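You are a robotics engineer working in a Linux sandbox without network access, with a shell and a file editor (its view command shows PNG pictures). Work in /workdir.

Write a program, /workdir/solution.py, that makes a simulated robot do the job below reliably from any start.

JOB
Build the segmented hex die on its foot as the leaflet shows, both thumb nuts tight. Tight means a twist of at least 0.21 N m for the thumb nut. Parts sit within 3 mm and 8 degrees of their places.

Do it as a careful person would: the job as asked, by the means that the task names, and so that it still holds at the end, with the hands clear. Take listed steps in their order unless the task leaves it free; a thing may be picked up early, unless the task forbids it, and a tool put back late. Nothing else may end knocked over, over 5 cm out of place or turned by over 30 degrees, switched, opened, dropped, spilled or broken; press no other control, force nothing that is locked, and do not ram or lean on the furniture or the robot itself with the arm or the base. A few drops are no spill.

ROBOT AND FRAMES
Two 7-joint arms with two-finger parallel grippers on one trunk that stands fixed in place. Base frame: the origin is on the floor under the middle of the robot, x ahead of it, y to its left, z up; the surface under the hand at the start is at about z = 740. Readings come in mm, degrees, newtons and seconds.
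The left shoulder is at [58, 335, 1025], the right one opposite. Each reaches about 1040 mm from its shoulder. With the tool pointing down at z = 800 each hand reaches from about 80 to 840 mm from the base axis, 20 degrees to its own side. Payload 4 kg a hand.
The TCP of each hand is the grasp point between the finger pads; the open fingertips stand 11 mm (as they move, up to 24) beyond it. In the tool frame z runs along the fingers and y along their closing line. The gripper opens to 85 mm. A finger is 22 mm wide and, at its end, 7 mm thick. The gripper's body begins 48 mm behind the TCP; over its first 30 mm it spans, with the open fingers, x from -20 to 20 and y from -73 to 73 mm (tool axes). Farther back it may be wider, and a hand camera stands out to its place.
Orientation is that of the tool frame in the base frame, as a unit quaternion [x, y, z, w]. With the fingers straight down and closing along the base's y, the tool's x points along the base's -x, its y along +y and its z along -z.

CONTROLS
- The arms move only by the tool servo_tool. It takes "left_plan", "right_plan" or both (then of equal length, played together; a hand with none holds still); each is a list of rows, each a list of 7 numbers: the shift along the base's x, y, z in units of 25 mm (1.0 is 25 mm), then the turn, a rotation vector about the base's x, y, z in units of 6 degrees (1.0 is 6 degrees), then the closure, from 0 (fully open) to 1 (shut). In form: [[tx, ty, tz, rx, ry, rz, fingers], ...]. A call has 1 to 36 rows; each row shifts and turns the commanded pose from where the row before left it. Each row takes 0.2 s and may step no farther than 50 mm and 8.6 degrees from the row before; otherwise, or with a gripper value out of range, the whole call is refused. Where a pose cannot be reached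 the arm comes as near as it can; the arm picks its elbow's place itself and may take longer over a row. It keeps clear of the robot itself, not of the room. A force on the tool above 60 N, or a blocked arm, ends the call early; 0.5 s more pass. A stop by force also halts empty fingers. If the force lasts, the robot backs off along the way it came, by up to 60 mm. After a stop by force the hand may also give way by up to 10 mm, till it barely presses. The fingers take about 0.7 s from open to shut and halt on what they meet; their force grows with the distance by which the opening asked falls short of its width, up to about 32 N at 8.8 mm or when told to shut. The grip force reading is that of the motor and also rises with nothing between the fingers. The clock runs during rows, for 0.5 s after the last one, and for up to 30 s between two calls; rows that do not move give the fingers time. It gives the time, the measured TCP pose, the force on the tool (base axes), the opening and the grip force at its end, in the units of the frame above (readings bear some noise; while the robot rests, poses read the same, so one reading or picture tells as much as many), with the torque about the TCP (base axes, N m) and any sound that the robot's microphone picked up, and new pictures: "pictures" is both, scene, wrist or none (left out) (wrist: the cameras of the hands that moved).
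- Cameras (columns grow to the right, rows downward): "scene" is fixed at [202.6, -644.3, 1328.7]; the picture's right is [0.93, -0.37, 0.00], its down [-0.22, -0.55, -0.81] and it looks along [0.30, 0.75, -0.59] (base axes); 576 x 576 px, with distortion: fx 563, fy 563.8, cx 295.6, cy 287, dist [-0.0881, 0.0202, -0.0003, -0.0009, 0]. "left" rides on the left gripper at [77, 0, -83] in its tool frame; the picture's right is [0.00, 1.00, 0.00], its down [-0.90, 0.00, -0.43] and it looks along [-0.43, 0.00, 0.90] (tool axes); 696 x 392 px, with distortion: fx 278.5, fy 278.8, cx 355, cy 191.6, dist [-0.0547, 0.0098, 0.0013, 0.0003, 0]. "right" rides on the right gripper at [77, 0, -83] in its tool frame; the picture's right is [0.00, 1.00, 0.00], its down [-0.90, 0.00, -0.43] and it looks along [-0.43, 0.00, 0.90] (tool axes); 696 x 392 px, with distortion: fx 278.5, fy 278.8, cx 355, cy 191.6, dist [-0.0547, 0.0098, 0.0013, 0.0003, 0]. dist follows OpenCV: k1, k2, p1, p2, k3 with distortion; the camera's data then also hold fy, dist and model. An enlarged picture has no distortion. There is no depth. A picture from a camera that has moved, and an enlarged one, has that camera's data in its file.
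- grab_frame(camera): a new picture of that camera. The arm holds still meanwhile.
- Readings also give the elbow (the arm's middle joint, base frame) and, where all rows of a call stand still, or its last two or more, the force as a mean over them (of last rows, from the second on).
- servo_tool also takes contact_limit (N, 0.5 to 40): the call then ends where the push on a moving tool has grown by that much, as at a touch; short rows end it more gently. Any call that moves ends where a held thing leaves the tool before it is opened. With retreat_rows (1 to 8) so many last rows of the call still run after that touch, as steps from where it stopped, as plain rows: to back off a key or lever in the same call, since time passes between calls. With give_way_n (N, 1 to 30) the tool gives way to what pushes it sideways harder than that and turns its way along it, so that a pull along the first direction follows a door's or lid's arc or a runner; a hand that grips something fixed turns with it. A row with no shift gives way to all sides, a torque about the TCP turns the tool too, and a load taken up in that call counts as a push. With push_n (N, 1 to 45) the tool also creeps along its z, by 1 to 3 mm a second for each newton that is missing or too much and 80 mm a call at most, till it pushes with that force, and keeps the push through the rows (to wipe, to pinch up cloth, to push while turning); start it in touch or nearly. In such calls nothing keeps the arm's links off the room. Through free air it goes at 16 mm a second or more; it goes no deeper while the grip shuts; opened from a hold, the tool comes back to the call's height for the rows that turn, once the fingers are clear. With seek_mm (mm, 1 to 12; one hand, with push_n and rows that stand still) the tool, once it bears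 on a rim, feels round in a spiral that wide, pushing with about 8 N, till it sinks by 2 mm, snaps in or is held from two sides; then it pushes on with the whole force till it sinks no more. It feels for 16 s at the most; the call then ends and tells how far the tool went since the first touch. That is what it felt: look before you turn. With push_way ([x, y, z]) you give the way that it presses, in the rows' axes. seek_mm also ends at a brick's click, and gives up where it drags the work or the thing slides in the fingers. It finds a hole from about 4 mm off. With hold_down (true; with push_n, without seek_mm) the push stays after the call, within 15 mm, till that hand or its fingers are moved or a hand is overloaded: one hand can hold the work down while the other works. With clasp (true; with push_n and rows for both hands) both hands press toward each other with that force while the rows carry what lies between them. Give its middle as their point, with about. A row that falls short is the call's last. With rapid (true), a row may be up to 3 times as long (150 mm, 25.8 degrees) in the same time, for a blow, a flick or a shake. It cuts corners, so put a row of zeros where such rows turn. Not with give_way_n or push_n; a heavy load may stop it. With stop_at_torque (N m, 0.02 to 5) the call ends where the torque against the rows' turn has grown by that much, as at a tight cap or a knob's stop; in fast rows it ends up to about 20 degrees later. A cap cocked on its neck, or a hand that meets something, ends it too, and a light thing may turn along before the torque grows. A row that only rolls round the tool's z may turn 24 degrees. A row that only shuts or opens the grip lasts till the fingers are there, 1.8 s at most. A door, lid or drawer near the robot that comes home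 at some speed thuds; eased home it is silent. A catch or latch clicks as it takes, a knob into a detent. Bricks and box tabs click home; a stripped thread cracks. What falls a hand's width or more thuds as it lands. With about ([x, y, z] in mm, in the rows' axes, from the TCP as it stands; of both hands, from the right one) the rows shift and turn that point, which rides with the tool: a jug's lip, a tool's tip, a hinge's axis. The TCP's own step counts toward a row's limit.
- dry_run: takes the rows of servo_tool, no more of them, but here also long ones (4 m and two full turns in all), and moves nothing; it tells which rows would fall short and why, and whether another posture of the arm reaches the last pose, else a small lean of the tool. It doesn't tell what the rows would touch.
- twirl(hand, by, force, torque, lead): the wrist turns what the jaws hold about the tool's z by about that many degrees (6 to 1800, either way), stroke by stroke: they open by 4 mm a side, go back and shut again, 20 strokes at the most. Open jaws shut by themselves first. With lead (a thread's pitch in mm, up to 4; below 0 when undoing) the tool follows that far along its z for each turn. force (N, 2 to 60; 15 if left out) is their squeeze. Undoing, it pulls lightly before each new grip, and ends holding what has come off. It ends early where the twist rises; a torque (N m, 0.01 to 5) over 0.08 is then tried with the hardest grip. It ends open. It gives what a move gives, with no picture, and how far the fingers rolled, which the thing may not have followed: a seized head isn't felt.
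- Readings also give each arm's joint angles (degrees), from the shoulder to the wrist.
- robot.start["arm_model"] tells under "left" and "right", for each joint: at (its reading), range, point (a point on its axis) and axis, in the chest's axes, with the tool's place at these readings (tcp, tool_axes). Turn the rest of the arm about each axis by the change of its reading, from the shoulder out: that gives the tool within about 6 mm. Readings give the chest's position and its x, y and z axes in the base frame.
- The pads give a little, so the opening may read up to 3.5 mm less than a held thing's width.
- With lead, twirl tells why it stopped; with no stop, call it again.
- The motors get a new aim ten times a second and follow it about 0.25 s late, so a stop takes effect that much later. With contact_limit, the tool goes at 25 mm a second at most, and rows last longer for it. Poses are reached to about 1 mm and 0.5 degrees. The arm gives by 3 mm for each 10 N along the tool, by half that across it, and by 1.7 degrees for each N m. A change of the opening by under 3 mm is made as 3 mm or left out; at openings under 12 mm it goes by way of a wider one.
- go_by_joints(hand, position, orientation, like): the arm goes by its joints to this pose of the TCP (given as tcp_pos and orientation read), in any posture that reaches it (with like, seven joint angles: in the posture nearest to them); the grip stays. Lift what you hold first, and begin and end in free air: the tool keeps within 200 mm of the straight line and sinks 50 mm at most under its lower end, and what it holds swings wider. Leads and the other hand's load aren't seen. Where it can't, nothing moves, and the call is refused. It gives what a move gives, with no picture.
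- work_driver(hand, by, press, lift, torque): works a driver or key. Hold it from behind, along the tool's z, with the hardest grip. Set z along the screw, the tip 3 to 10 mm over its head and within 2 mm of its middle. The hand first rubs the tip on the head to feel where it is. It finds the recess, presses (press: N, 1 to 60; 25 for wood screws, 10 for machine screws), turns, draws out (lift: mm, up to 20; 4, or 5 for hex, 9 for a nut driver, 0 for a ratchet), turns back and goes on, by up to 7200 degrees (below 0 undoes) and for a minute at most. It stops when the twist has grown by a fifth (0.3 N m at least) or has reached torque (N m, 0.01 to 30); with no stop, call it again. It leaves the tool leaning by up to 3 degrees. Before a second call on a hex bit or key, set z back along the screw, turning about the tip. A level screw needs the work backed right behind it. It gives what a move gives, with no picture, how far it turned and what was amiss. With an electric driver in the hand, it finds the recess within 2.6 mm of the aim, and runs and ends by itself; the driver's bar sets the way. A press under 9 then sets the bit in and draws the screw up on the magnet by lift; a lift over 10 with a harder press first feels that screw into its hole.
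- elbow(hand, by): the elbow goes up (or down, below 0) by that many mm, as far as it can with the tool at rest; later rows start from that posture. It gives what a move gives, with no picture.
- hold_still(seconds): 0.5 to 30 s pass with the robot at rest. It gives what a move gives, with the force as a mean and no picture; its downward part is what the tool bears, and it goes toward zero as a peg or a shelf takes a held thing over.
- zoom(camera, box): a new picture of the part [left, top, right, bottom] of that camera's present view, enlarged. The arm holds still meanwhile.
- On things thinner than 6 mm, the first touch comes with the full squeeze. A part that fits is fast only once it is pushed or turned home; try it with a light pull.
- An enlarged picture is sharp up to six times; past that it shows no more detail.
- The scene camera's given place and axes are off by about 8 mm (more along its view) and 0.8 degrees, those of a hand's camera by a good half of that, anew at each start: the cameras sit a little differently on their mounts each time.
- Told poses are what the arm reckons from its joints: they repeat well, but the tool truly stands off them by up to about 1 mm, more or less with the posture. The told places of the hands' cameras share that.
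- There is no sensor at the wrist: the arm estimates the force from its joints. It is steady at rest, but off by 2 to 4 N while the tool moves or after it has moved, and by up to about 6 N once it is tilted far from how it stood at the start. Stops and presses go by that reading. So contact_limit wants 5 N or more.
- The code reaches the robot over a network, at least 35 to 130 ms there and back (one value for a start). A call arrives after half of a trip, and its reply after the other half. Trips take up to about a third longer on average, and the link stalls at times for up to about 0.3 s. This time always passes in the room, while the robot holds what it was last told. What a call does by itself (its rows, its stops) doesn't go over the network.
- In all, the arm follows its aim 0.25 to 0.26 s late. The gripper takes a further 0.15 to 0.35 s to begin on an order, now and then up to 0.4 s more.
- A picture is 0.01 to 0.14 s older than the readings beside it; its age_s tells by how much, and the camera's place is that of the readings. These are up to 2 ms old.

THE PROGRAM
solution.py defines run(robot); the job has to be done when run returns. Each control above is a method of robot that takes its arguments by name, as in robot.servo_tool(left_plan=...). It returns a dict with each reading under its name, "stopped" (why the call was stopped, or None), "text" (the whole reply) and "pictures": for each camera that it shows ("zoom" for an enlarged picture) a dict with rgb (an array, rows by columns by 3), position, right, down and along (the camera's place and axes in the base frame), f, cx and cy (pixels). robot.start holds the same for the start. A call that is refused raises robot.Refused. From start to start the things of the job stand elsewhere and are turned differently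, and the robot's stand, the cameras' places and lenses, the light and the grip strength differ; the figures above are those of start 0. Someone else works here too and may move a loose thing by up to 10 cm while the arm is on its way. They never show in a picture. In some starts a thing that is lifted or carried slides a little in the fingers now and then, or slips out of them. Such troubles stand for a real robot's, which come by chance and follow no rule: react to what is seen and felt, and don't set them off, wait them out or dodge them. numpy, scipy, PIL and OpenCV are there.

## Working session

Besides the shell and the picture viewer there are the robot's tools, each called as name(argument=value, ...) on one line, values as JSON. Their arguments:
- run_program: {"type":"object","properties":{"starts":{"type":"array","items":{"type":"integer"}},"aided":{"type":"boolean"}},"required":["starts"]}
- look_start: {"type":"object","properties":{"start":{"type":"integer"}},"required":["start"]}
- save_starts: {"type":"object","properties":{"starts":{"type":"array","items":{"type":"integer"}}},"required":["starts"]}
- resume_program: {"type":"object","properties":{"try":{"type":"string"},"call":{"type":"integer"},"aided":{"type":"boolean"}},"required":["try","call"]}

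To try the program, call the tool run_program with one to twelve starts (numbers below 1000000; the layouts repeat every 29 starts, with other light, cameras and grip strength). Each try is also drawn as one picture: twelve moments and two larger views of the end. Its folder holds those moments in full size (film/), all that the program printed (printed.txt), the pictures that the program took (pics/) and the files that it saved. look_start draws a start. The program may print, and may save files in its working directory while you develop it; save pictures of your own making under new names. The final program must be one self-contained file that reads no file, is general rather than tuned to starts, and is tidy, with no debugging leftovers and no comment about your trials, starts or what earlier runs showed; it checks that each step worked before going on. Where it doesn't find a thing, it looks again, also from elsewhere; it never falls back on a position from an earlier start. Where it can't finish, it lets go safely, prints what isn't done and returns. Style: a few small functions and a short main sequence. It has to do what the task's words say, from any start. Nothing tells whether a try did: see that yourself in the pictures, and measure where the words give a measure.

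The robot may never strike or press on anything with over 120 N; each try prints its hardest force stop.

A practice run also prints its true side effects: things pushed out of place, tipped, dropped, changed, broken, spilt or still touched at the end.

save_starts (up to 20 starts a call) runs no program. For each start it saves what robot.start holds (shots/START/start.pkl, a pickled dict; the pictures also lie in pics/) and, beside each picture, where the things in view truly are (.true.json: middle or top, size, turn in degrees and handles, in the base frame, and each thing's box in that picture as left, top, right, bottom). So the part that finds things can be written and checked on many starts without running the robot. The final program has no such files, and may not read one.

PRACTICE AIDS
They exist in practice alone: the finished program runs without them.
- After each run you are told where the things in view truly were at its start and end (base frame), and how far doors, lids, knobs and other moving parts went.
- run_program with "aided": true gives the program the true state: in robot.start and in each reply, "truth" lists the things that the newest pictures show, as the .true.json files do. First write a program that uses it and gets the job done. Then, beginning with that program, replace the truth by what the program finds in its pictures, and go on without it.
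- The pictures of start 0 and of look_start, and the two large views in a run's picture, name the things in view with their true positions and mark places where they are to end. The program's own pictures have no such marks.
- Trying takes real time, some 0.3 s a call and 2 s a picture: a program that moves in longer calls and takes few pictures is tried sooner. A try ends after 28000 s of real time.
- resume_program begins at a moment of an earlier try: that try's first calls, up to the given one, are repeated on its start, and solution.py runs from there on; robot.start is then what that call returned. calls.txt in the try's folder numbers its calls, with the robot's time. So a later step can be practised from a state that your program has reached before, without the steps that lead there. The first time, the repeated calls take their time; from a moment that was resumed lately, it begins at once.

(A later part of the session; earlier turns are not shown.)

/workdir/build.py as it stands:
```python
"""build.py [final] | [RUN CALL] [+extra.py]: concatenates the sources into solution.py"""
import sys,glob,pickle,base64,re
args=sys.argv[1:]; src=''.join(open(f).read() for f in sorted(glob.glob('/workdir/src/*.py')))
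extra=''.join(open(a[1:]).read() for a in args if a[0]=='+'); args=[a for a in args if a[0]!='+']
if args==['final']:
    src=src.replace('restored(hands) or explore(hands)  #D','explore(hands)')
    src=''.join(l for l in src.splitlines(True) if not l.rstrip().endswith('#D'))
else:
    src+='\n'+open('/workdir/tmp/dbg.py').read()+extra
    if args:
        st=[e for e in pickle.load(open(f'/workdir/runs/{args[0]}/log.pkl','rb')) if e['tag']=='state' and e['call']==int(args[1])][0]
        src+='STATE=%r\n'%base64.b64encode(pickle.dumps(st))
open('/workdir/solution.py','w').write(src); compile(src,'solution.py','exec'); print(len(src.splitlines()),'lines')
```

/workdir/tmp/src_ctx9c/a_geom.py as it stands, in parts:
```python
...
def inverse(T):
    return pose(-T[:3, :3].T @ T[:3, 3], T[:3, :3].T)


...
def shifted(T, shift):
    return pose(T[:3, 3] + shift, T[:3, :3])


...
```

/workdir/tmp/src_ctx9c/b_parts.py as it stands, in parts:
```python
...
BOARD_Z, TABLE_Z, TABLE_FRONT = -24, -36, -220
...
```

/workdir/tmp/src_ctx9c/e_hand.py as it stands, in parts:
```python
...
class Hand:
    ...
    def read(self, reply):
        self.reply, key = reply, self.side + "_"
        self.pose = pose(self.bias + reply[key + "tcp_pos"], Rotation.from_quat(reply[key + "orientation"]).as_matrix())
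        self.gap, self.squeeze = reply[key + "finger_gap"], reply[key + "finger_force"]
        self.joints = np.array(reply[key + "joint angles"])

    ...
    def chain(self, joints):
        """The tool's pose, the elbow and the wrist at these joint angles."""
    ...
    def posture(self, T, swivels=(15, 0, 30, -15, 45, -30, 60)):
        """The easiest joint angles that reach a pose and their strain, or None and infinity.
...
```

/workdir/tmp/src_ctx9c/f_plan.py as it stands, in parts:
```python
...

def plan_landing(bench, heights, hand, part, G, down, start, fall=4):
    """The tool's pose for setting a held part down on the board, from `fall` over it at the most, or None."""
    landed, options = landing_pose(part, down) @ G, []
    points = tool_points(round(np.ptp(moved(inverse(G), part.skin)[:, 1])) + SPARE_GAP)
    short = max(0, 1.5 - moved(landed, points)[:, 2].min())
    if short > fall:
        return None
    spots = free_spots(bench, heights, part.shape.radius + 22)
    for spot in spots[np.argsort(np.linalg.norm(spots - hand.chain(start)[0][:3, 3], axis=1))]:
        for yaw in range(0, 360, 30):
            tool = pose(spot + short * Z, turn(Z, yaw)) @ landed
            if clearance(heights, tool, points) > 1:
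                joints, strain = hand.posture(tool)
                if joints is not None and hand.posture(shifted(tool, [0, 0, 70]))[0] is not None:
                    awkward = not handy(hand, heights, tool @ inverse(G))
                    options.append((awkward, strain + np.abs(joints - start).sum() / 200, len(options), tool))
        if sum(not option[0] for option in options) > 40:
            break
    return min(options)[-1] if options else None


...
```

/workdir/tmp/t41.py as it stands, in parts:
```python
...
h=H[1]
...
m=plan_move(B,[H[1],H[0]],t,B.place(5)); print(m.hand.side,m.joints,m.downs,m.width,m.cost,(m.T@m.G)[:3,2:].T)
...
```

```bash
cd /workdir && cp -r src tmp/src_ctx10a && python - <<'E'
p='src/f_plan.py'; s=open(p).read()
s=s.replace('''def plan_landing(bench, heights, hand, part, G, down, start, fall=4):''','''def keeps_over_table(bench, hand, G, start, end):
    """Whether a held part keeps off the table's near edge while the joints go from some angles to others."""
    ahead = [(hand.chain(between)[0] @ inverse(G))[0, 3] for between in np.linspace(start, end, 12)]
    return min(ahead) > min(ahead[0] - 8, bench.foot[0, 3] + TABLE_FRONT + 30)


def plan_landing(bench, heights, hand, part, G, down, start, fall=4):''')
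s=s.replace('''                if joints is not None and hand.posture(shifted(tool, [0, 0, 70]))[0] is not None:
                    awkward''','''                if (joints is not None and hand.posture(shifted(tool, [0, 0, 70]))[0] is not None
                        and keeps_over_table(bench, hand, G, start, joints)):
                    awkward''')
open(p,'w').write(s)
E
diff tmp/src_ctx10a/f_plan.py src/f_plan.py; time python tmp/t43.py 0 200 tmp/r43_new.pkl 2>&1 | sed 's/np.float64//g' | cut -c1-250 | tail -40
```

```text
161a162,167
> def keeps_over_table(bench, hand, G, start, end):
>     """Whether a held part keeps off the table's near edge while the joints go from some angles to others."""
>     ahead = [(hand.chain(between)[0] @ inverse(G))[0, 3] for between in np.linspace(start, end, 12)]
>     return min(ahead) > min(ahead[0] - 8, bench.foot[0, 3] + TABLE_FRONT + 30)
> 
> 
175c181,182
<                 if joints is not None and hand.posture(shifted(tool, [0, 0, 70]))[0] is not None:
---
>                 if (joints is not None and hand.posture(shifted(tool, [0, 0, 70]))[0] is not None
>                         and keeps_over_table(bench, hand, G, start, joints)):
Counter({('turn', False): 228, ('build', False): 197, ('NOPLAN', True): 3})
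build length [ 91. 110. 150. 213. 258. 277. 288. 335.]
build off [-180. -180. -144.  -90.  -72.  -72.  -72.    0.]
build xmin [ 23. 112. 112. 130. 184. 202. 220. 220.]
build xmax [-15. -15. -12.   0.   5.  19.  24. 108.]
build zmax [104. 104. 112. 126. 148. 148. 148. 148.]
turn length [  6.  59. 119. 151. 186. 242. 322. 434.]
turn off [-162.  -72.  -31.   -1.    0.    3.    5.   11.]
turn xmin [ -0.  13.  30.  41.  71. 103. 112. 202.]
turn xmax [-108. -108. -108.  -89.  -36.  -18.    0.  108.]
turn zmax [ 39.  40.  43.  52.  62.  79.  88. 123.]
turn cpu [1. 1. 2. 2. 3. 4. 4. 6.]
real	6m56.582s
user	13m42.683s
sys	0m2.427s
```

```bash
cd /workdir && cat > tmp/t44.py <<'E'
exec(open('/workdir/tmp/t41.py').read().split("for roll in")[0])
end=h.joints+(np.array([54.0, 45.4, -21.0, 115.9, -19.2, 51.5, -9.3])-h.joints)*3
print(end,h.chain(end)[0][:3,2:].T,keeps_over_table(B,h,m.G,h.joints,end))
print([round((h.chain(q)[0]@inverse(m.G))[0,3]) for q in np.linspace(h.joints,end,12)])
E
python tmp/t44.py | tail -4; python build.py final && python tmp/lint.py | grep -v "unused local"; cp solution.py tmp/solution_final_c.py; cp -r src tmp/src_ctx10b
```

```text
 [  0.     0.     0.     1.  ]]
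[  35.8   59.6  -15.   124.3 -165.8   66.1 -135.3] [[   0.41   -0.83   -0.39]
 [ 420.26 -172.04  811.22]] False
[256, 203, 129, 49, -18, -55, -51, -3, 84, 197, 319, 432]
1821 lines
unused globals ['run']
unused attrs set()
long lines []
```

run_program(starts=[103,116,117,118,119,120,121,122,123,124,125,126])

```text
start 103: the program ran to its end; ended at 1525 s after 702 calls; force stops 0; side effects: none; picture: runs/039_start103/film.png
truly, at the start (base frame, mm): carbide segment middle [425.0, -168.0, 770.0], turned 69.0 degrees; carbide segment middle [283.0, -231.0, 770.0], turned -146.0 degrees; carbide segment middle [506.0, -290.0, 770.0], turned 79.0 degrees; carbide segment middle [254.0, -74.0, 747.0], turned -90.0 degrees; carbide segment middle [473.0, -118.0, 770.0], turned 152.0 degrees; carbide segment middle [359.0, -307.0, 770.0], turned 47.0 degrees; stress ring middle [300.0, 6.0, 765.0], turned 1.0 degrees; hexagon setting bar middle [429.0, -323.0, 782.0], turned 70.0 degrees; face washer middle [283.0, 113.0, 756.0], turned 146.0 degrees; clamp plate middle [493.0, 160.0, 764.0], turned -90.0 degrees; thumb nut middle [525.0, -51.0, 760.0], turned -110.0 degrees; thumb nut middle [386.0, 62.0, 760.0], turned 28.0 degrees; hex die leaflet middle [674.0, -3.0, 873.0], turned -91.0 degrees; die foot middle [405.0, -40.0, 794.0], turned -90.0 degrees; hex die board middle [405.0, -40.0, 750.0], turned -90.0 degrees
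truly, at the end (base frame, mm): carbide segment middle [420.0, -30.0, 786.0], turned 30.0 degrees; carbide segment middle [419.0, -49.0, 786.0], turned -31.0 degrees; carbide segment middle [390.0, -30.0, 786.0], turned 150.0 degrees; carbide segment middle [404.0, -57.0, 786.0], turned -92.0 degrees; stress ring middle [405.0, -39.0, 789.0], turned 16.0 degrees; hexagon setting bar middle [404.0, -39.0, 806.0], turned 89.0 degrees; face washer middle [405.0, -39.0, 808.0], turned 117.0 degrees; clamp plate middle [405.0, -40.0, 818.0], turned -90.0 degrees; thumb nut middle [404.0, -89.0, 830.0], turned -148.0 degrees; thumb nut middle [405.0, 11.0, 830.0], turned 8.0 degrees; cloth middle [526.0, -720.0, 761.0], its own corners [[436.0, -805.0, 750.0], [436.0, -699.0, 747.0], [604.0, -714.0, 741.0], [538.0, -823.0, 746.0]], 23% lying open
Trying again: the stress ring is no longer where it was.
Trying again: the stress ring has left the fingers.
The die is built and both thumb nuts are tight.

start 116: the program ran to its end; ended at 1292 s after 609 calls; force stops 0; side effects: none; picture: runs/039_start116/film.png
truly, at the start (base frame, mm): carbide segment middle [522.0, -196.0, 770.0], turned 18.0 degrees; carbide segment middle [586.0, -105.0, 770.0], turned -34.0 degrees; carbide segment middle [574.0, -26.0, 770.0], turned -117.0 degrees; carbide segment middle [439.0, 34.0, 770.0], turned -95.0 degrees; carbide segment middle [398.0, -241.0, 758.0], turned -60.0 degrees; carbide segment middle [572.0, -258.0, 747.0], turned 2.0 degrees; stress ring middle [506.0, 358.0, 763.0], turned 152.0 degrees; hexagon setting bar middle [573.0, 158.0, 782.0], turned -147.0 degrees; face washer middle [407.0, 349.0, 756.0], turned 4.0 degrees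; clamp plate middle [593.0, 260.0, 764.0], turned -90.0 degrees; thumb nut middle [431.0, -51.0, 760.0], turned 53.0 degrees; thumb nut middle [624.0, 30.0, 760.0], turned 46.0 degrees; die foot middle [505.0, 60.0, 794.0], turned -90.0 degrees; hex die board middle [505.0, 60.0, 750.0], turned -90.0 degrees; hex die leaflet middle [793.0, 10.0, 873.0], turned -86.0 degrees
truly, at the end (base frame, mm): carbide segment middle [520.0, 51.0, 786.0], turned -30.0 degrees; carbide segment middle [505.0, 43.0, 786.0], turned -91.0 degrees; carbide segment middle [520.0, 68.0, 786.0], turned 29.0 degrees; carbide segment middle [490.0, 69.0, 786.0], turned 149.0 degrees; carbide segment middle [490.0, 52.0, 786.0], turned -149.0 degrees; stress ring middle [505.0, 60.0, 789.0], turned 120.0 degrees; hexagon setting bar middle [505.0, 60.0, 806.0], turned -151.0 degrees; face washer middle [505.0, 60.0, 808.0], turned -12.0 degrees; clamp plate middle [505.0, 60.0, 818.0], turned -91.0 degrees; thumb nut middle [506.0, 110.0, 830.0], turned 41.0 degrees; thumb nut middle [504.0, 10.0, 830.0], turned 9.0 degrees; cloth middle [626.0, -620.0, 761.0], its own corners [[536.0, -705.0, 750.0], [536.0, -599.0, 747.0], [704.0, -615.0, 741.0], [638.0, -723.0, 746.0]], 23% lying open
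The die is built and both thumb nuts are tight.

start 117: the program ran to its end; ended at 1327 s after 641 calls; force stops 0; side effects: none; picture: runs/039_start117/film.png
truly, at the start (base frame, mm): carbide segment middle [250.0, -302.0, 747.0], turned -72.0 degrees; carbide segment middle [335.0, 102.0, 770.0], turned 162.0 degrees; carbide segment middle [296.0, -17.0, 770.0], turned 83.0 degrees; carbide segment middle [566.0, -41.0, 747.0], turned -54.0 degrees; carbide segment middle [283.0, -210.0, 770.0], turned -90.0 degrees; carbide segment middle [513.0, -247.0, 770.0], turned 48.0 degrees; stress ring middle [409.0, 238.0, 765.0], turned -176.0 degrees; hexagon setting bar middle [319.0, 47.0, 782.0], turned 69.0 degrees; face washer middle [301.0, -107.0, 756.0], turned 97.0 degrees; clamp plate middle [493.0, 160.0, 764.0], turned -90.0 degrees; thumb nut middle [265.0, 96.0, 750.0], turned 62.0 degrees; thumb nut middle [513.0, 5.0, 760.0], turned 151.0 degrees; hex die leaflet middle [684.0, -70.0, 873.0], turned -86.0 degrees; die foot middle [405.0, -40.0, 794.0], turned -90.0 degrees; hex die board middle [405.0, -40.0, 750.0], turned -90.0 degrees
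truly, at the end (base frame, mm): carbide segment middle [405.0, -57.0, 786.0], turned -90.0 degrees; carbide segment middle [421.0, -31.0, 786.0], turned 29.0 degrees; carbide segment middle [405.0, -22.0, 786.0], turned 90.0 degrees; carbide segment middle [420.0, -48.0, 786.0], turned -30.0 degrees; stress ring middle [405.0, -39.0, 789.0], turned 178.0 degrees; hexagon setting bar middle [405.0, -39.0, 806.0], turned 90.0 degrees; face washer middle [405.0, -40.0, 808.0], turned 81.0 degrees; clamp plate middle [405.0, -40.0, 818.0], turned -90.0 degrees; thumb nut middle [405.0, -90.0, 830.0], turned -46.0 degrees; thumb nut middle [406.0, 10.0, 830.0], turned 106.0 degrees; cloth middle [526.0, -720.0, 761.0], its own corners [[436.0, -805.0, 750.0], [436.0, -699.0, 747.0], [604.0, -714.0, 741.0], [538.0, -823.0, 746.0]], 23% lying open
Trying again: the segment has left the fingers.
Trying again: the stress ring is no longer where it was.
The die is built and both thumb nuts are tight.

start 118: the program ran to its end; ended at 1202 s after 590 calls; force stops 0; side effects: none; picture: runs/039_start118/film.png
truly, at the start (base frame, mm): carbide segment middle [599.0, -119.0, 770.0], turned 62.0 degrees; carbide segment middle [436.0, -48.0, 770.0], turned 92.0 degrees; carbide segment middle [478.0, -156.0, 770.0], turned 84.0 degrees; carbide segment middle [396.0, -184.0, 770.0], turned -146.0 degrees; carbide segment middle [619.0, -190.0, 770.0], turned -126.0 degrees; carbide segment middle [626.0, 60.0, 770.0], turned 167.0 degrees; stress ring middle [388.0, 122.0, 765.0], turned -46.0 degrees; hexagon setting bar middle [436.0, 20.0, 782.0], turned -107.0 degrees; face washer middle [390.0, 279.0, 756.0], turned 142.0 degrees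; clamp plate middle [593.0, 210.0, 764.0], turned -90.0 degrees; thumb nut middle [489.0, 173.0, 760.0], turned 50.0 degrees; thumb nut middle [364.0, 194.0, 752.0], turned -21.0 degrees; die foot middle [505.0, 10.0, 794.0], turned -90.0 degrees; hex die board middle [505.0, 10.0, 750.0], turned -90.0 degrees; hex die leaflet middle [766.0, 22.0, 873.0], turned -92.0 degrees
truly, at the end (base frame, mm): carbide segment middle [505.0, 28.0, 786.0], turned 89.0 degrees; carbide segment middle [520.0, 19.0, 786.0], turned 29.0 degrees; carbide segment middle [490.0, 19.0, 786.0], turned 150.0 degrees; carbide segment middle [490.0, 2.0, 786.0], turned -152.0 degrees; carbide segment middle [519.0, 1.0, 786.0], turned -31.0 degrees; carbide segment middle [504.0, -7.0, 786.0], turned -91.0 degrees; stress ring middle [505.0, 10.0, 789.0], turned -32.0 degrees; hexagon setting bar middle [505.0, 11.0, 806.0], turned -91.0 degrees; face washer middle [505.0, 10.0, 808.0], turned 140.0 degrees; clamp plate middle [505.0, 11.0, 818.0], turned -91.0 degrees; thumb nut middle [505.0, 60.0, 830.0], turned 23.0 degrees; thumb nut middle [504.0, -40.0, 830.0], turned 24.0 degrees; cloth middle [626.0, -670.0, 761.0], its own corners [[536.0, -755.0, 750.0], [536.0, -649.0, 747.0], [704.0, -665.0, 741.0], [638.0, -773.0, 746.0]], 23% lying open
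Trying again: the stress ring has left the fingers.
The die is built and both thumb nuts are tight.

start 119: the program ran to its end; ended at 1296 s after 610 calls; force stops 0; side effects: none; picture: runs/039_start119/film.png
truly, at the start (base frame, mm): carbide segment middle [287.0, -6.0, 770.0], turned -114.0 degrees; carbide segment middle [547.0, -198.0, 758.0], turned -168.0 degrees; carbide segment middle [291.0, -179.0, 770.0], turned 64.0 degrees; carbide segment middle [389.0, -228.0, 770.0], turned 145.0 degrees; carbide segment middle [525.0, -56.0, 770.0], turned 124.0 degrees; carbide segment middle [499.0, -136.0, 770.0], turned 70.0 degrees; stress ring middle [381.0, 69.0, 765.0], turned -88.0 degrees; hexagon setting bar middle [474.0, -82.0, 782.0], turned 144.0 degrees; face washer middle [428.0, 142.0, 756.0], turned 8.0 degrees; clamp plate middle [493.0, 160.0, 764.0], turned -90.0 degrees; thumb nut middle [544.0, 17.0, 752.0], turned -125.0 degrees; thumb nut middle [488.0, 24.0, 760.0], turned -179.0 degrees; hex die leaflet middle [711.0, -103.0, 873.0], turned -94.0 degrees; die foot middle [405.0, -40.0, 794.0], turned -90.0 degrees; hex die board middle [405.0, -40.0, 750.0], turned -90.0 degrees
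truly, at the end (base frame, mm): carbide segment middle [390.0, -48.0, 786.0], turned -151.0 degrees; carbide segment middle [405.0, -22.0, 786.0], turned 90.0 degrees; carbide segment middle [420.0, -49.0, 786.0], turned -32.0 degrees; carbide segment middle [405.0, -57.0, 786.0], turned -91.0 degrees; carbide segment middle [420.0, -31.0, 786.0], turned 29.0 degrees; carbide segment middle [390.0, -31.0, 786.0], turned 149.0 degrees; stress ring middle [405.0, -40.0, 789.0], turned -95.0 degrees; hexagon setting bar middle [405.0, -40.0, 806.0], turned 150.0 degrees; face washer middle [405.0, -40.0, 808.0], turned -8.0 degrees; clamp plate middle [405.0, -40.0, 818.0], turned -91.0 degrees; thumb nut middle [404.0, -90.0, 830.0], turned 41.0 degrees; thumb nut middle [405.0, 10.0, 830.0], turned 141.0 degrees; cloth middle [526.0, -720.0, 761.0], its own corners [[436.0, -805.0, 750.0], [436.0, -699.0, 747.0], [604.0, -714.0, 741.0], [538.0, -823.0, 746.0]], 23% lying open
The die is built and both thumb nuts are tight.

start 120: the program ran to its end; ended at 1245 s after 610 calls; force stops 0; side effects: none; picture: runs/039_start120/film.png
truly, at the start (base frame, mm): carbide segment middle [565.0, 109.0, 770.0], turned 80.0 degrees; carbide segment middle [475.0, -50.0, 770.0], turned -98.0 degrees; carbide segment middle [539.0, -127.0, 770.0], turned 69.0 degrees; carbide segment middle [484.0, -262.0, 748.0], turned -160.0 degrees; carbide segment middle [460.0, -86.0, 770.0], turned 101.0 degrees; carbide segment middle [541.0, 22.0, 770.0], turned -94.0 degrees; stress ring middle [338.0, 111.0, 765.0], turned 115.0 degrees; hexagon setting bar middle [551.0, -43.0, 782.0], turned 98.0 degrees; face washer middle [427.0, 331.0,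 756.0], turned 132.0 degrees; clamp plate middle [543.0, 260.0, 764.0], turned -90.0 degrees; thumb nut middle [329.0, 1.0, 760.0], turned -150.0 degrees; thumb nut middle [309.0, 269.0, 754.0], turned 88.0 degrees; die foot middle [455.0, 60.0, 794.0], turned -90.0 degrees; hex die board middle [455.0, 60.0, 750.0], turned -90.0 degrees; hex die leaflet middle [757.0, 9.0, 873.0], turned -97.0 degrees
truly, at the end (base frame, mm): carbide segment middle [455.0, 78.0, 786.0], turned 90.0 degrees; carbide segment middle [440.0, 69.0, 786.0], turned 149.0 degrees; carbide segment middle [455.0, 43.0, 786.0], turned -91.0 degrees; carbide segment middle [440.0, 52.0, 786.0], turned -151.0 degrees; carbide segment middle [469.0, 51.0, 786.0], turned -31.0 degrees; carbide segment middle [470.0, 68.0, 786.0], turned 29.0 degrees; stress ring middle [455.0, 60.0, 789.0], turned 128.0 degrees; hexagon setting bar middle [455.0, 60.0, 806.0], turned 89.0 degrees; face washer middle [455.0, 61.0, 808.0], turned 118.0 degrees; clamp plate middle [455.0, 61.0, 818.0], turned -91.0 degrees; thumb nut middle [456.0, 110.0, 830.0], turned -151.0 degrees; thumb nut middle [455.0, 10.0, 830.0], turned 112.0 degrees; cloth middle [576.0, -620.0, 761.0], its own corners [[486.0, -705.0, 750.0], [486.0, -599.0, 747.0], [654.0, -614.0, 741.0], [588.0, -723.0, 746.0]], 23% lying open
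The die is built and both thumb nuts are tight.

start 121: the program ran to its end; ended at 1405 s after 641 calls; force stops 0; side effects: none; picture: runs/039_start121/film.png
truly, at the start (base frame, mm): carbide segment middle [466.0, -75.0, 770.0], turned 142.0 degrees; carbide segment middle [584.0, -365.0, 770.0], turned -23.0 degrees; carbide segment middle [646.0, -293.0, 770.0], turned 152.0 degrees; carbide segment middle [464.0, -221.0, 770.0], turned -49.0 degrees; carbide segment middle [616.0, -406.0, 747.0], turned -5.0 degrees; carbide segment middle [563.0, -211.0, 770.0], turned 72.0 degrees; stress ring middle [411.0, 110.0, 761.0], turned -130.0 degrees; hexagon setting bar middle [389.0, -257.0, 750.0], turned -93.0 degrees; face washer middle [496.0, 186.0, 756.0], turned -3.0 degrees; clamp plate middle [643.0, 110.0, 764.0], turned -90.0 degrees; thumb nut middle [694.0, -256.0, 752.0], turned 94.0 degrees; thumb nut middle [661.0, -46.0, 760.0], turned -57.0 degrees; die foot middle [555.0, -90.0, 794.0], turned -90.0 degrees; hex die board middle [555.0, -90.0, 750.0], turned -90.0 degrees
truly, at the end (base frame, mm): carbide segment middle [570.0, -82.0, 786.0], turned 30.0 degrees; carbide segment middle [556.0, -73.0, 786.0], turned 90.0 degrees; carbide segment middle [555.0, -108.0, 786.0], turned -91.0 degrees; carbide segment middle [540.0, -81.0, 786.0], turned 148.0 degrees; carbide segment middle [570.0, -99.0, 786.0], turned -31.0 degrees; stress ring middle [555.0, -90.0, 789.0], turned -72.0 degrees; hexagon setting bar middle [555.0, -90.0, 806.0], turned 29.0 degrees; face washer middle [555.0, -90.0, 808.0], turned -19.0 degrees; clamp plate middle [555.0, -90.0, 818.0], turned -90.0 degrees; thumb nut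 middle [554.0, -140.0, 830.0], turned 175.0 degrees; thumb nut middle [556.0, -40.0, 830.0], turned -91.0 degrees
Trying again: the segment has turned in the fingers.
The die is built and both thumb nuts are tight.

start 122: the program ran to its end; ended at 1374 s after 636 calls; force stops 0; side effects: none; picture: runs/039_start122/film.png
truly, at the start (base frame, mm): carbide segment middle [424.0, -213.0, 770.0], turned 95.0 degrees; carbide segment middle [562.0, -172.0, 770.0], turned -162.0 degrees; carbide segment middle [343.0, 49.0, 770.0], turned 82.0 degrees; carbide segment middle [352.0, 143.0, 770.0], turned 92.0 degrees; carbide segment middle [549.0, 46.0, 770.0], turned -113.0 degrees; carbide segment middle [457.0, -59.0, 770.0], turned -97.0 degrees; stress ring middle [380.0, 195.0, 765.0], turned -90.0 degrees; hexagon setting bar middle [353.0, -164.0, 782.0], turned -110.0 degrees; face washer middle [351.0, 357.0, 754.0], turned -124.0 degrees; clamp plate middle [543.0, 260.0, 764.0], turned -90.0 degrees; thumb nut middle [381.0, -3.0, 760.0], turned -15.0 degrees; thumb nut middle [415.0, 360.0, 750.0], turned 10.0 degrees; die foot middle [455.0, 60.0, 794.0], turned -90.0 degrees; hex die board middle [455.0, 60.0, 750.0], turned -90.0 degrees; hex die leaflet middle [742.0, 160.0, 873.0], turned -88.0 degrees
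truly, at the end (base frame, mm): carbide segment middle [455.0, 78.0, 786.0], turned 90.0 degrees; carbide segment middle [455.0, 43.0, 786.0], turned -91.0 degrees; carbide segment middle [441.0, 69.0, 786.0], turned 149.0 degrees; carbide segment middle [470.0, 52.0, 786.0], turned -31.0 degrees; carbide segment middle [471.0, 69.0, 786.0], turned 28.0 degrees; carbide segment middle [440.0, 52.0, 786.0], turned -151.0 degrees; stress ring middle [455.0, 60.0, 789.0], turned -90.0 degrees; hexagon setting bar middle [455.0, 60.0, 806.0], turned -91.0 degrees; face washer middle [455.0, 60.0, 808.0], turned 91.0 degrees; clamp plate middle [455.0, 61.0, 818.0], turned -91.0 degrees; thumb nut middle [456.0, 110.0, 830.0], turned -18.0 degrees; thumb nut middle [455.0, 10.0, 830.0], turned -91.0 degrees; cloth middle [576.0, -620.0, 761.0], its own corners [[486.0, -705.0, 750.0], [486.0, -599.0, 747.0], [654.0, -615.0, 741.0], [588.0, -723.0, 746.0]], 23% lying open
Trying again: the segment has left the fingers.
Trying again: the hex bar has left the fingers.
The die is built and both thumb nuts are tight.

start 123: the program ran to its end; ended at 1256 s after 585 calls; force stops 0; side effects: none; picture: runs/039_start123/film.png
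truly, at the start (base frame, mm): carbide segment middle [597.0, -45.0, 758.0], turned -164.0 degrees; carbide segment middle [327.0, -210.0, 770.0], turned -179.0 degrees; carbide segment middle [463.0, -149.0, 770.0], turned -1.0 degrees; carbide segment middle [595.0, -173.0, 758.0], turned 13.0 degrees; carbide segment middle [316.0, 53.0, 758.0], turned 160.0 degrees; carbide segment middle [353.0, 22.0, 770.0], turned -72.0 degrees; stress ring middle [329.0, 123.0, 765.0], turned 178.0 degrees; hexagon setting bar middle [349.0, -72.0, 782.0], turned -132.0 degrees; face washer middle [468.0, 118.0, 756.0], turned -16.0 degrees; clamp plate middle [543.0, 160.0, 764.0], turned -90.0 degrees; thumb nut middle [467.0, 226.0, 760.0], turned 72.0 degrees; thumb nut middle [399.0, 275.0, 754.0], turned 0.0 degrees; die foot middle [455.0, -40.0, 794.0], turned -90.0 degrees; hex die board middle [455.0, -40.0, 750.0], turned -90.0 degrees; hex die leaflet middle [750.0, -72.0, 873.0], turned -94.0 degrees
truly, at the end (base frame, mm): carbide segment middle [470.0, -48.0, 786.0], turned -31.0 degrees; carbide segment middle [440.0, -48.0, 786.0], turned -150.0 degrees; carbide segment middle [455.0, -57.0, 786.0], turned -90.0 degrees; carbide segment middle [455.0, -23.0, 786.0], turned 90.0 degrees; carbide segment middle [470.0, -31.0, 786.0], turned 29.0 degrees; stress ring middle [455.0, -40.0, 789.0], turned 177.0 degrees; hexagon setting bar middle [455.0, -40.0, 806.0], turned -151.0 degrees; face washer middle [455.0, -40.0, 808.0], turned -29.0 degrees; clamp plate middle [455.0, -40.0, 818.0], turned -91.0 degrees; thumb nut middle [455.0, 10.0, 830.0], turned 34.0 degrees; thumb nut middle [455.0, -90.0, 830.0], turned 29.0 degrees; cloth middle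 [576.0, -720.0, 761.0], its own corners [[486.0, -805.0, 750.0], [486.0, -699.0, 747.0], [654.0, -714.0, 741.0], [588.0, -823.0, 746.0]], 23% lying open
The die is built and both thumb nuts are tight.

start 124: the program ran to its end; ended at 1359 s after 669 calls; force stops 0; side effects: none; picture: runs/039_start124/film.png
truly, at the start (base frame, mm): carbide segment middle [536.0, -39.0, 770.0], turned 159.0 degrees; carbide segment middle [533.0, -131.0, 770.0], turned 14.0 degrees; carbide segment middle [616.0, -148.0, 748.0], turned -115.0 degrees; carbide segment middle [609.0, -244.0, 747.0], turned 89.0 degrees; carbide segment middle [330.0, -131.0, 770.0], turned -8.0 degrees; carbide segment middle [502.0, -183.0, 770.0], turned -21.0 degrees; stress ring middle [339.0, 17.0, 765.0], turned 83.0 degrees; hexagon setting bar middle [544.0, -191.0, 782.0], turned 163.0 degrees; face washer middle [419.0, 74.0, 756.0], turned -28.0 degrees; clamp plate middle [543.0, 110.0, 764.0], turned -90.0 degrees; thumb nut middle [356.0, 216.0, 754.0], turned -1.0 degrees; thumb nut middle [291.0, 79.0, 748.0], turned -82.0 degrees; die foot middle [455.0, -90.0, 794.0], turned -90.0 degrees; hex die board middle [455.0, -90.0, 750.0], turned -90.0 degrees; hex die leaflet middle [733.0, -171.0, 873.0], turned -91.0 degrees
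truly, at the end (base frame, mm): carbide segment middle [440.0, -81.0, 786.0], turned 149.0 degrees; carbide segment middle [471.0, -81.0, 786.0], turned 29.0 degrees; carbide segment middle [440.0, -98.0, 786.0], turned -151.0 degrees; carbide segment middle [456.0, -73.0, 786.0], turned 89.0 degrees; carbide segment middle [470.0, -99.0, 786.0], turned -31.0 degrees; carbide segment middle [455.0, -107.0, 786.0], turned -91.0 degrees; stress ring middle [456.0, -90.0, 789.0], turned 55.0 degrees; hexagon setting bar middle [456.0, -90.0, 806.0], turned -151.0 degrees; face washer middle [455.0, -90.0, 808.0], turned -28.0 degrees; clamp plate middle [455.0, -90.0, 818.0], turned -91.0 degrees; thumb nut middle [455.0, -140.0, 830.0], turned -16.0 degrees; thumb nut middle [456.0, -40.0, 830.0], turned 95.0 degrees; cloth middle [576.0, -770.0, 761.0], its own corners [[486.0, -855.0, 750.0], [486.0, -749.0, 747.0], [654.0, -764.0, 741.0], [588.0, -873.0, 746.0]], 23% lying open
Trying again: the thumb nut has left the fingers.
The die is built and both thumb nuts are tight.

start 125: the program ran to its end; ended at 1460 s after 686 calls; force stops 0; side effects: none; picture: runs/039_start125/film.png
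truly, at the start (base frame, mm): carbide segment middle [520.0, -6.0, 770.0], turned -62.0 degrees; carbide segment middle [464.0, -311.0, 770.0], turned -177.0 degrees; carbide segment middle [276.0, -112.0, 770.0], turned 138.0 degrees; carbide segment middle [377.0, -290.0, 770.0], turned -165.0 degrees; carbide segment middle [244.0, -319.0, 747.0], turned 105.0 degrees; carbide segment middle [444.0, -212.0, 770.0], turned 58.0 degrees; stress ring middle [300.0, 45.0, 765.0], turned -159.0 degrees; hexagon setting bar middle [318.0, -360.0, 750.0], turned -38.0 degrees; face washer middle [397.0, 216.0, 756.0], turned 114.0 degrees; clamp plate middle [493.0, 160.0, 764.0], turned -90.0 degrees; thumb nut middle [300.0, -70.0, 760.0], turned 171.0 degrees; thumb nut middle [265.0, 245.0, 752.0], turned 167.0 degrees; die foot middle [405.0, -40.0, 794.0], turned -90.0 degrees; hex die board middle [405.0, -40.0, 750.0], turned -90.0 degrees; hex die leaflet middle [671.0, -37.0, 873.0], turned -86.0 degrees
truly, at the end (base frame, mm): carbide segment middle [390.0, -32.0, 786.0], turned 150.0 degrees; carbide segment middle [406.0, -57.0, 786.0], turned -90.0 degrees; carbide segment middle [420.0, -31.0, 786.0], turned 29.0 degrees; carbide segment middle [405.0, -23.0, 786.0], turned 90.0 degrees; carbide segment middle [420.0, -49.0, 786.0], turned -31.0 degrees; stress ring middle [405.0, -40.0, 789.0], turned -144.0 degrees; hexagon setting bar middle [406.0, -40.0, 806.0], turned 29.0 degrees; face washer middle [405.0, -40.0, 808.0], turned 115.0 degrees; clamp plate middle [405.0, -40.0, 818.0], turned -91.0 degrees; thumb nut middle [405.0, 10.0, 830.0], turned 127.0 degrees; thumb nut middle [404.0, -90.0, 830.0], turned -38.0 degrees; cloth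 middle [526.0, -720.0, 761.0], its own corners [[436.0, -805.0, 750.0], [436.0, -699.0, 747.0], [604.0, -714.0, 741.0], [538.0, -823.0, 746.0]], 23% lying open
Trying again: the segment has left the fingers.
Trying again: the thumb nut has left the fingers.
The die is built and both thumb nuts are tight.

start 126: the program ran to its end; ended at 1243 s after 577 calls; force stops 0; side effects: none; picture: runs/039_start126/film.png
truly, at the start (base frame, mm): carbide segment middle [331.0, -238.0, 770.0], turned -95.0 degrees; carbide segment middle [528.0, -320.0, 770.0], turned -42.0 degrees; carbide segment middle [295.0, -151.0, 747.0], turned -92.0 degrees; carbide segment middle [504.0, -242.0, 770.0], turned 38.0 degrees; carbide segment middle [507.0, -367.0, 770.0], turned 130.0 degrees; carbide segment middle [557.0, -283.0, 770.0], turned 113.0 degrees; stress ring middle [350.0, -63.0, 765.0], turned -24.0 degrees; hexagon setting bar middle [328.0, -326.0, 782.0], turned 164.0 degrees; face washer middle [339.0, 46.0, 756.0], turned -54.0 degrees; clamp plate middle [543.0, 110.0, 764.0], turned -90.0 degrees; thumb nut middle [359.0, 169.0, 760.0], turned 35.0 degrees; thumb nut middle [568.0, -29.0, 760.0], turned -45.0 degrees; hex die leaflet middle [725.0, -15.0, 873.0], turned -86.0 degrees; die foot middle [455.0, -90.0, 794.0], turned -90.0 degrees; hex die board middle [455.0, -90.0, 750.0], turned -90.0 degrees
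truly, at the end (base frame, mm): carbide segment middle [455.0, -107.0, 786.0], turned -90.0 degrees; carbide segment middle [441.0, -80.0, 786.0], turned 149.0 degrees; carbide segment middle [470.0, -99.0, 786.0], turned -31.0 degrees; carbide segment middle [471.0, -81.0, 786.0], turned 29.0 degrees; stress ring middle [455.0, -90.0, 789.0], turned -55.0 degrees; hexagon setting bar middle [455.0, -90.0, 806.0], turned -151.0 degrees; face washer middle [455.0, -90.0, 808.0], turned -83.0 degrees; clamp plate middle [456.0, -90.0, 818.0], turned -91.0 degrees; thumb nut middle [455.0, -140.0, 830.0], turned -4.0 degrees; thumb nut middle [456.0, -40.0, 830.0], turned -88.0 degrees; cloth middle [576.0, -770.0, 761.0], its own corners [[486.0, -855.0, 750.0], [486.0, -749.0, 747.0], [654.0, -764.0, 741.0], [588.0, -873.0, 746.0]], 23% lying open
The die is built and both thumb nuts are tight.
```

View /workdir/runs/039_start125/film.png

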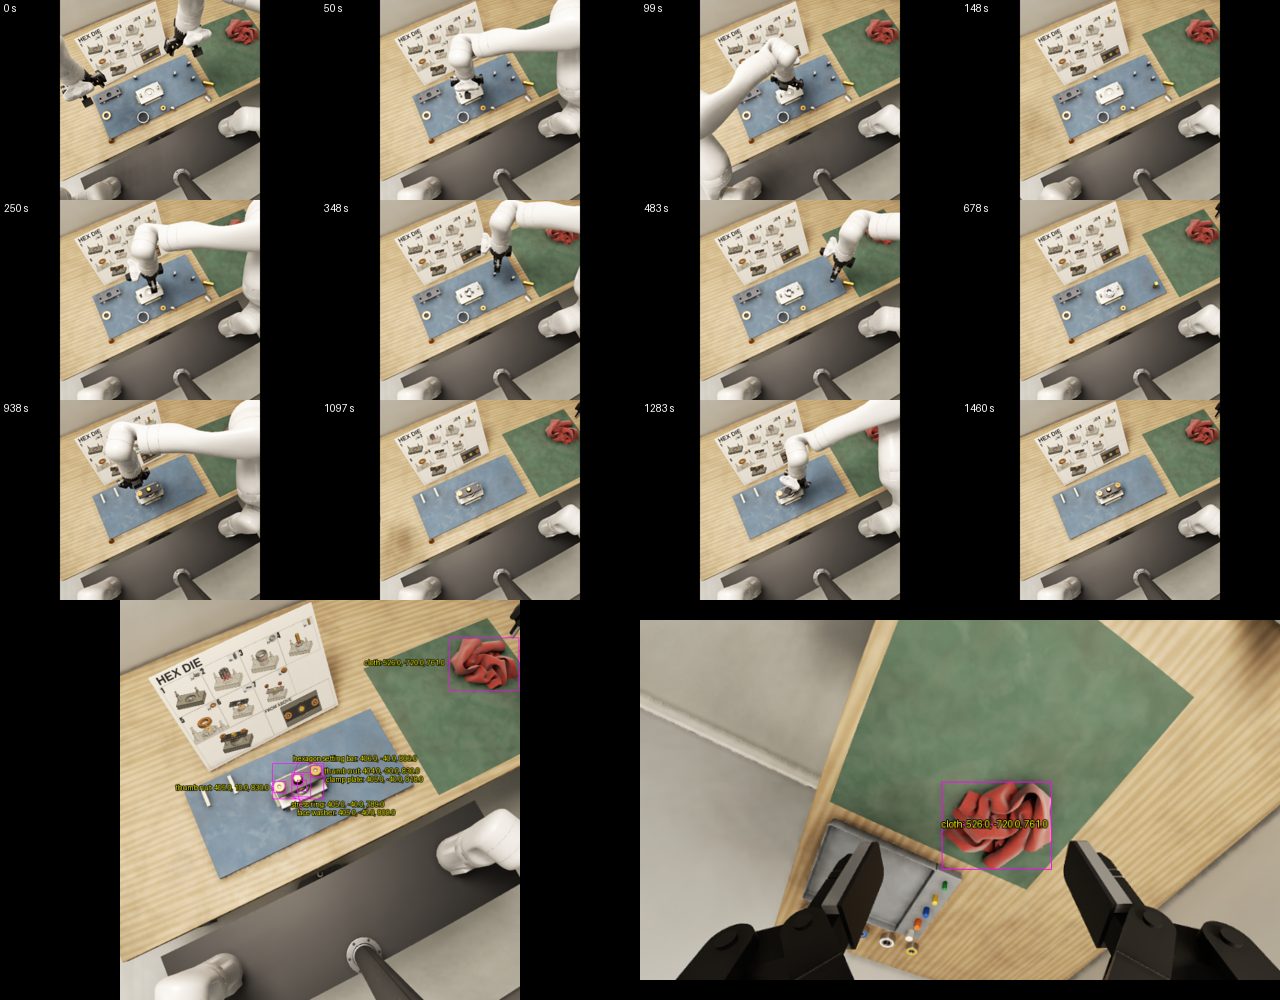

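```bash
cd /workdir; cmp solution.py tmp/solution_final_c.py && cmp solution.py runs/039_start126/solution.py && echo "final = tested"; grep -n "#D\|open(\|pickle\|truth\|note(\|start [0-9]" solution.py; grep -n "^ *#\|  # " solution.py; python - <<'E'
import glob,re,cv2,numpy as np
ims=[]
for s in [103]+list(range(116,127)):
    f=sorted(glob.glob(f'runs/039_start{s}/pics/*_zoom.png'),key=lambda p:int(re.findall(r'(\d+)_zoom',p)[0]))[-1]
    im=cv2.resize(cv2.imread(f),(420,236),interpolation=cv2.INTER_AREA); cv2.putText(im,str(s),(4,20),0,0.7,(0,0,255),2); ims.append(im)
cv2.imwrite('tmp/ends039.png',np.vstack([np.hstack(ims[i:i+4]) for i in range(0,12,4)]))
E
```

```text
final = tested
19:# ---------------------------------------------------------------- geometry
191:# ---------------------------------------------------------------- the kit
308:# The leaflet's order, with each place in the foot's frame.
315:# ---------------------------------------------------------------- seeing
520:# ---------------------------------------------------------------- what lies where
722:# ---------------------------------------------------------------- the arms
899:# ---------------------------------------------------------------- planning grips
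1126:# ---------------------------------------------------------------- getting about
1219:# ---------------------------------------------------------------- learning the scene
1343:# ---------------------------------------------------------------- handling the parts
1487:# ---------------------------------------------------------------- building
1666:# ---------------------------------------------------------------- the job
```

View /workdir/tmp/ends039.png

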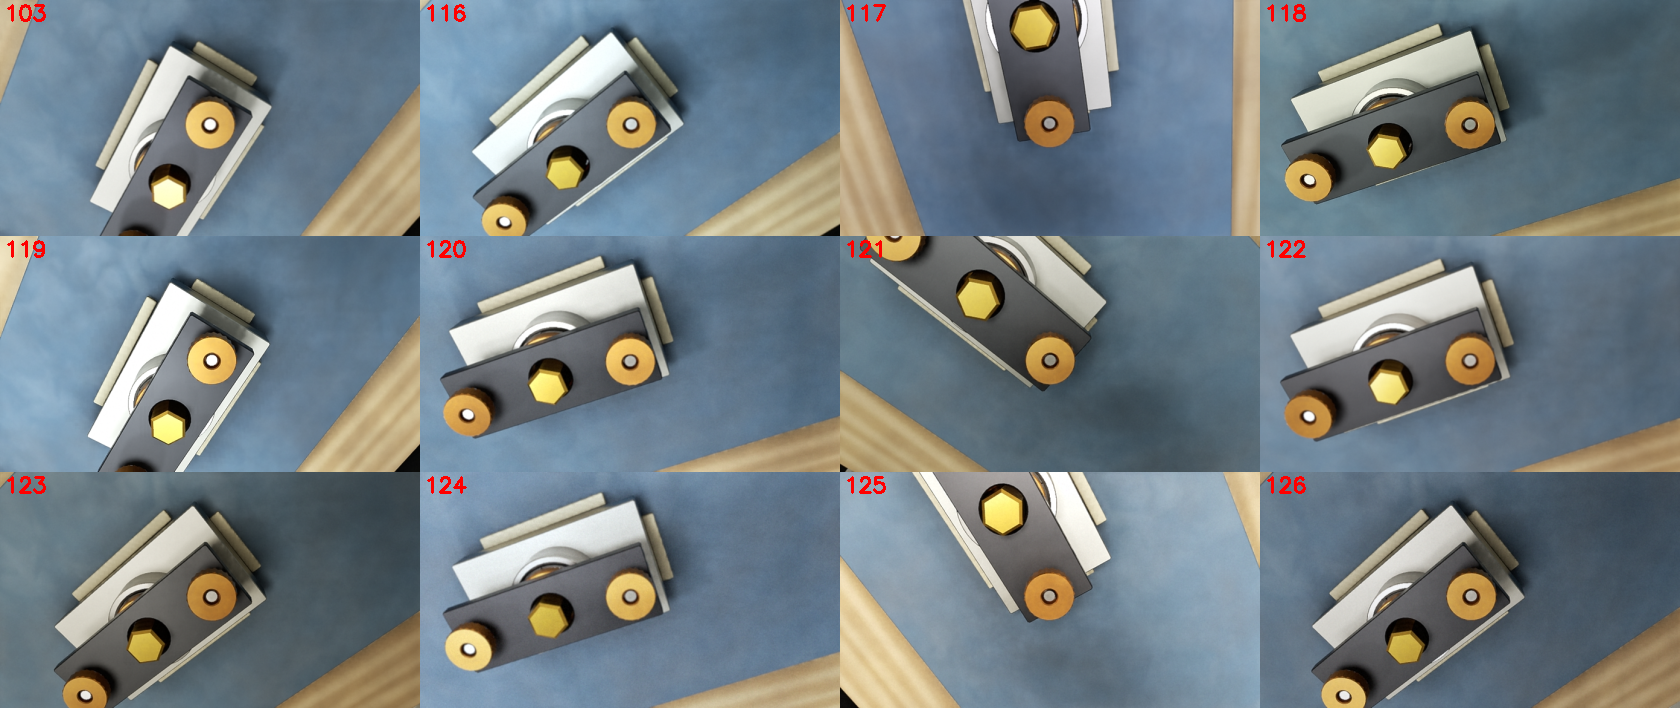

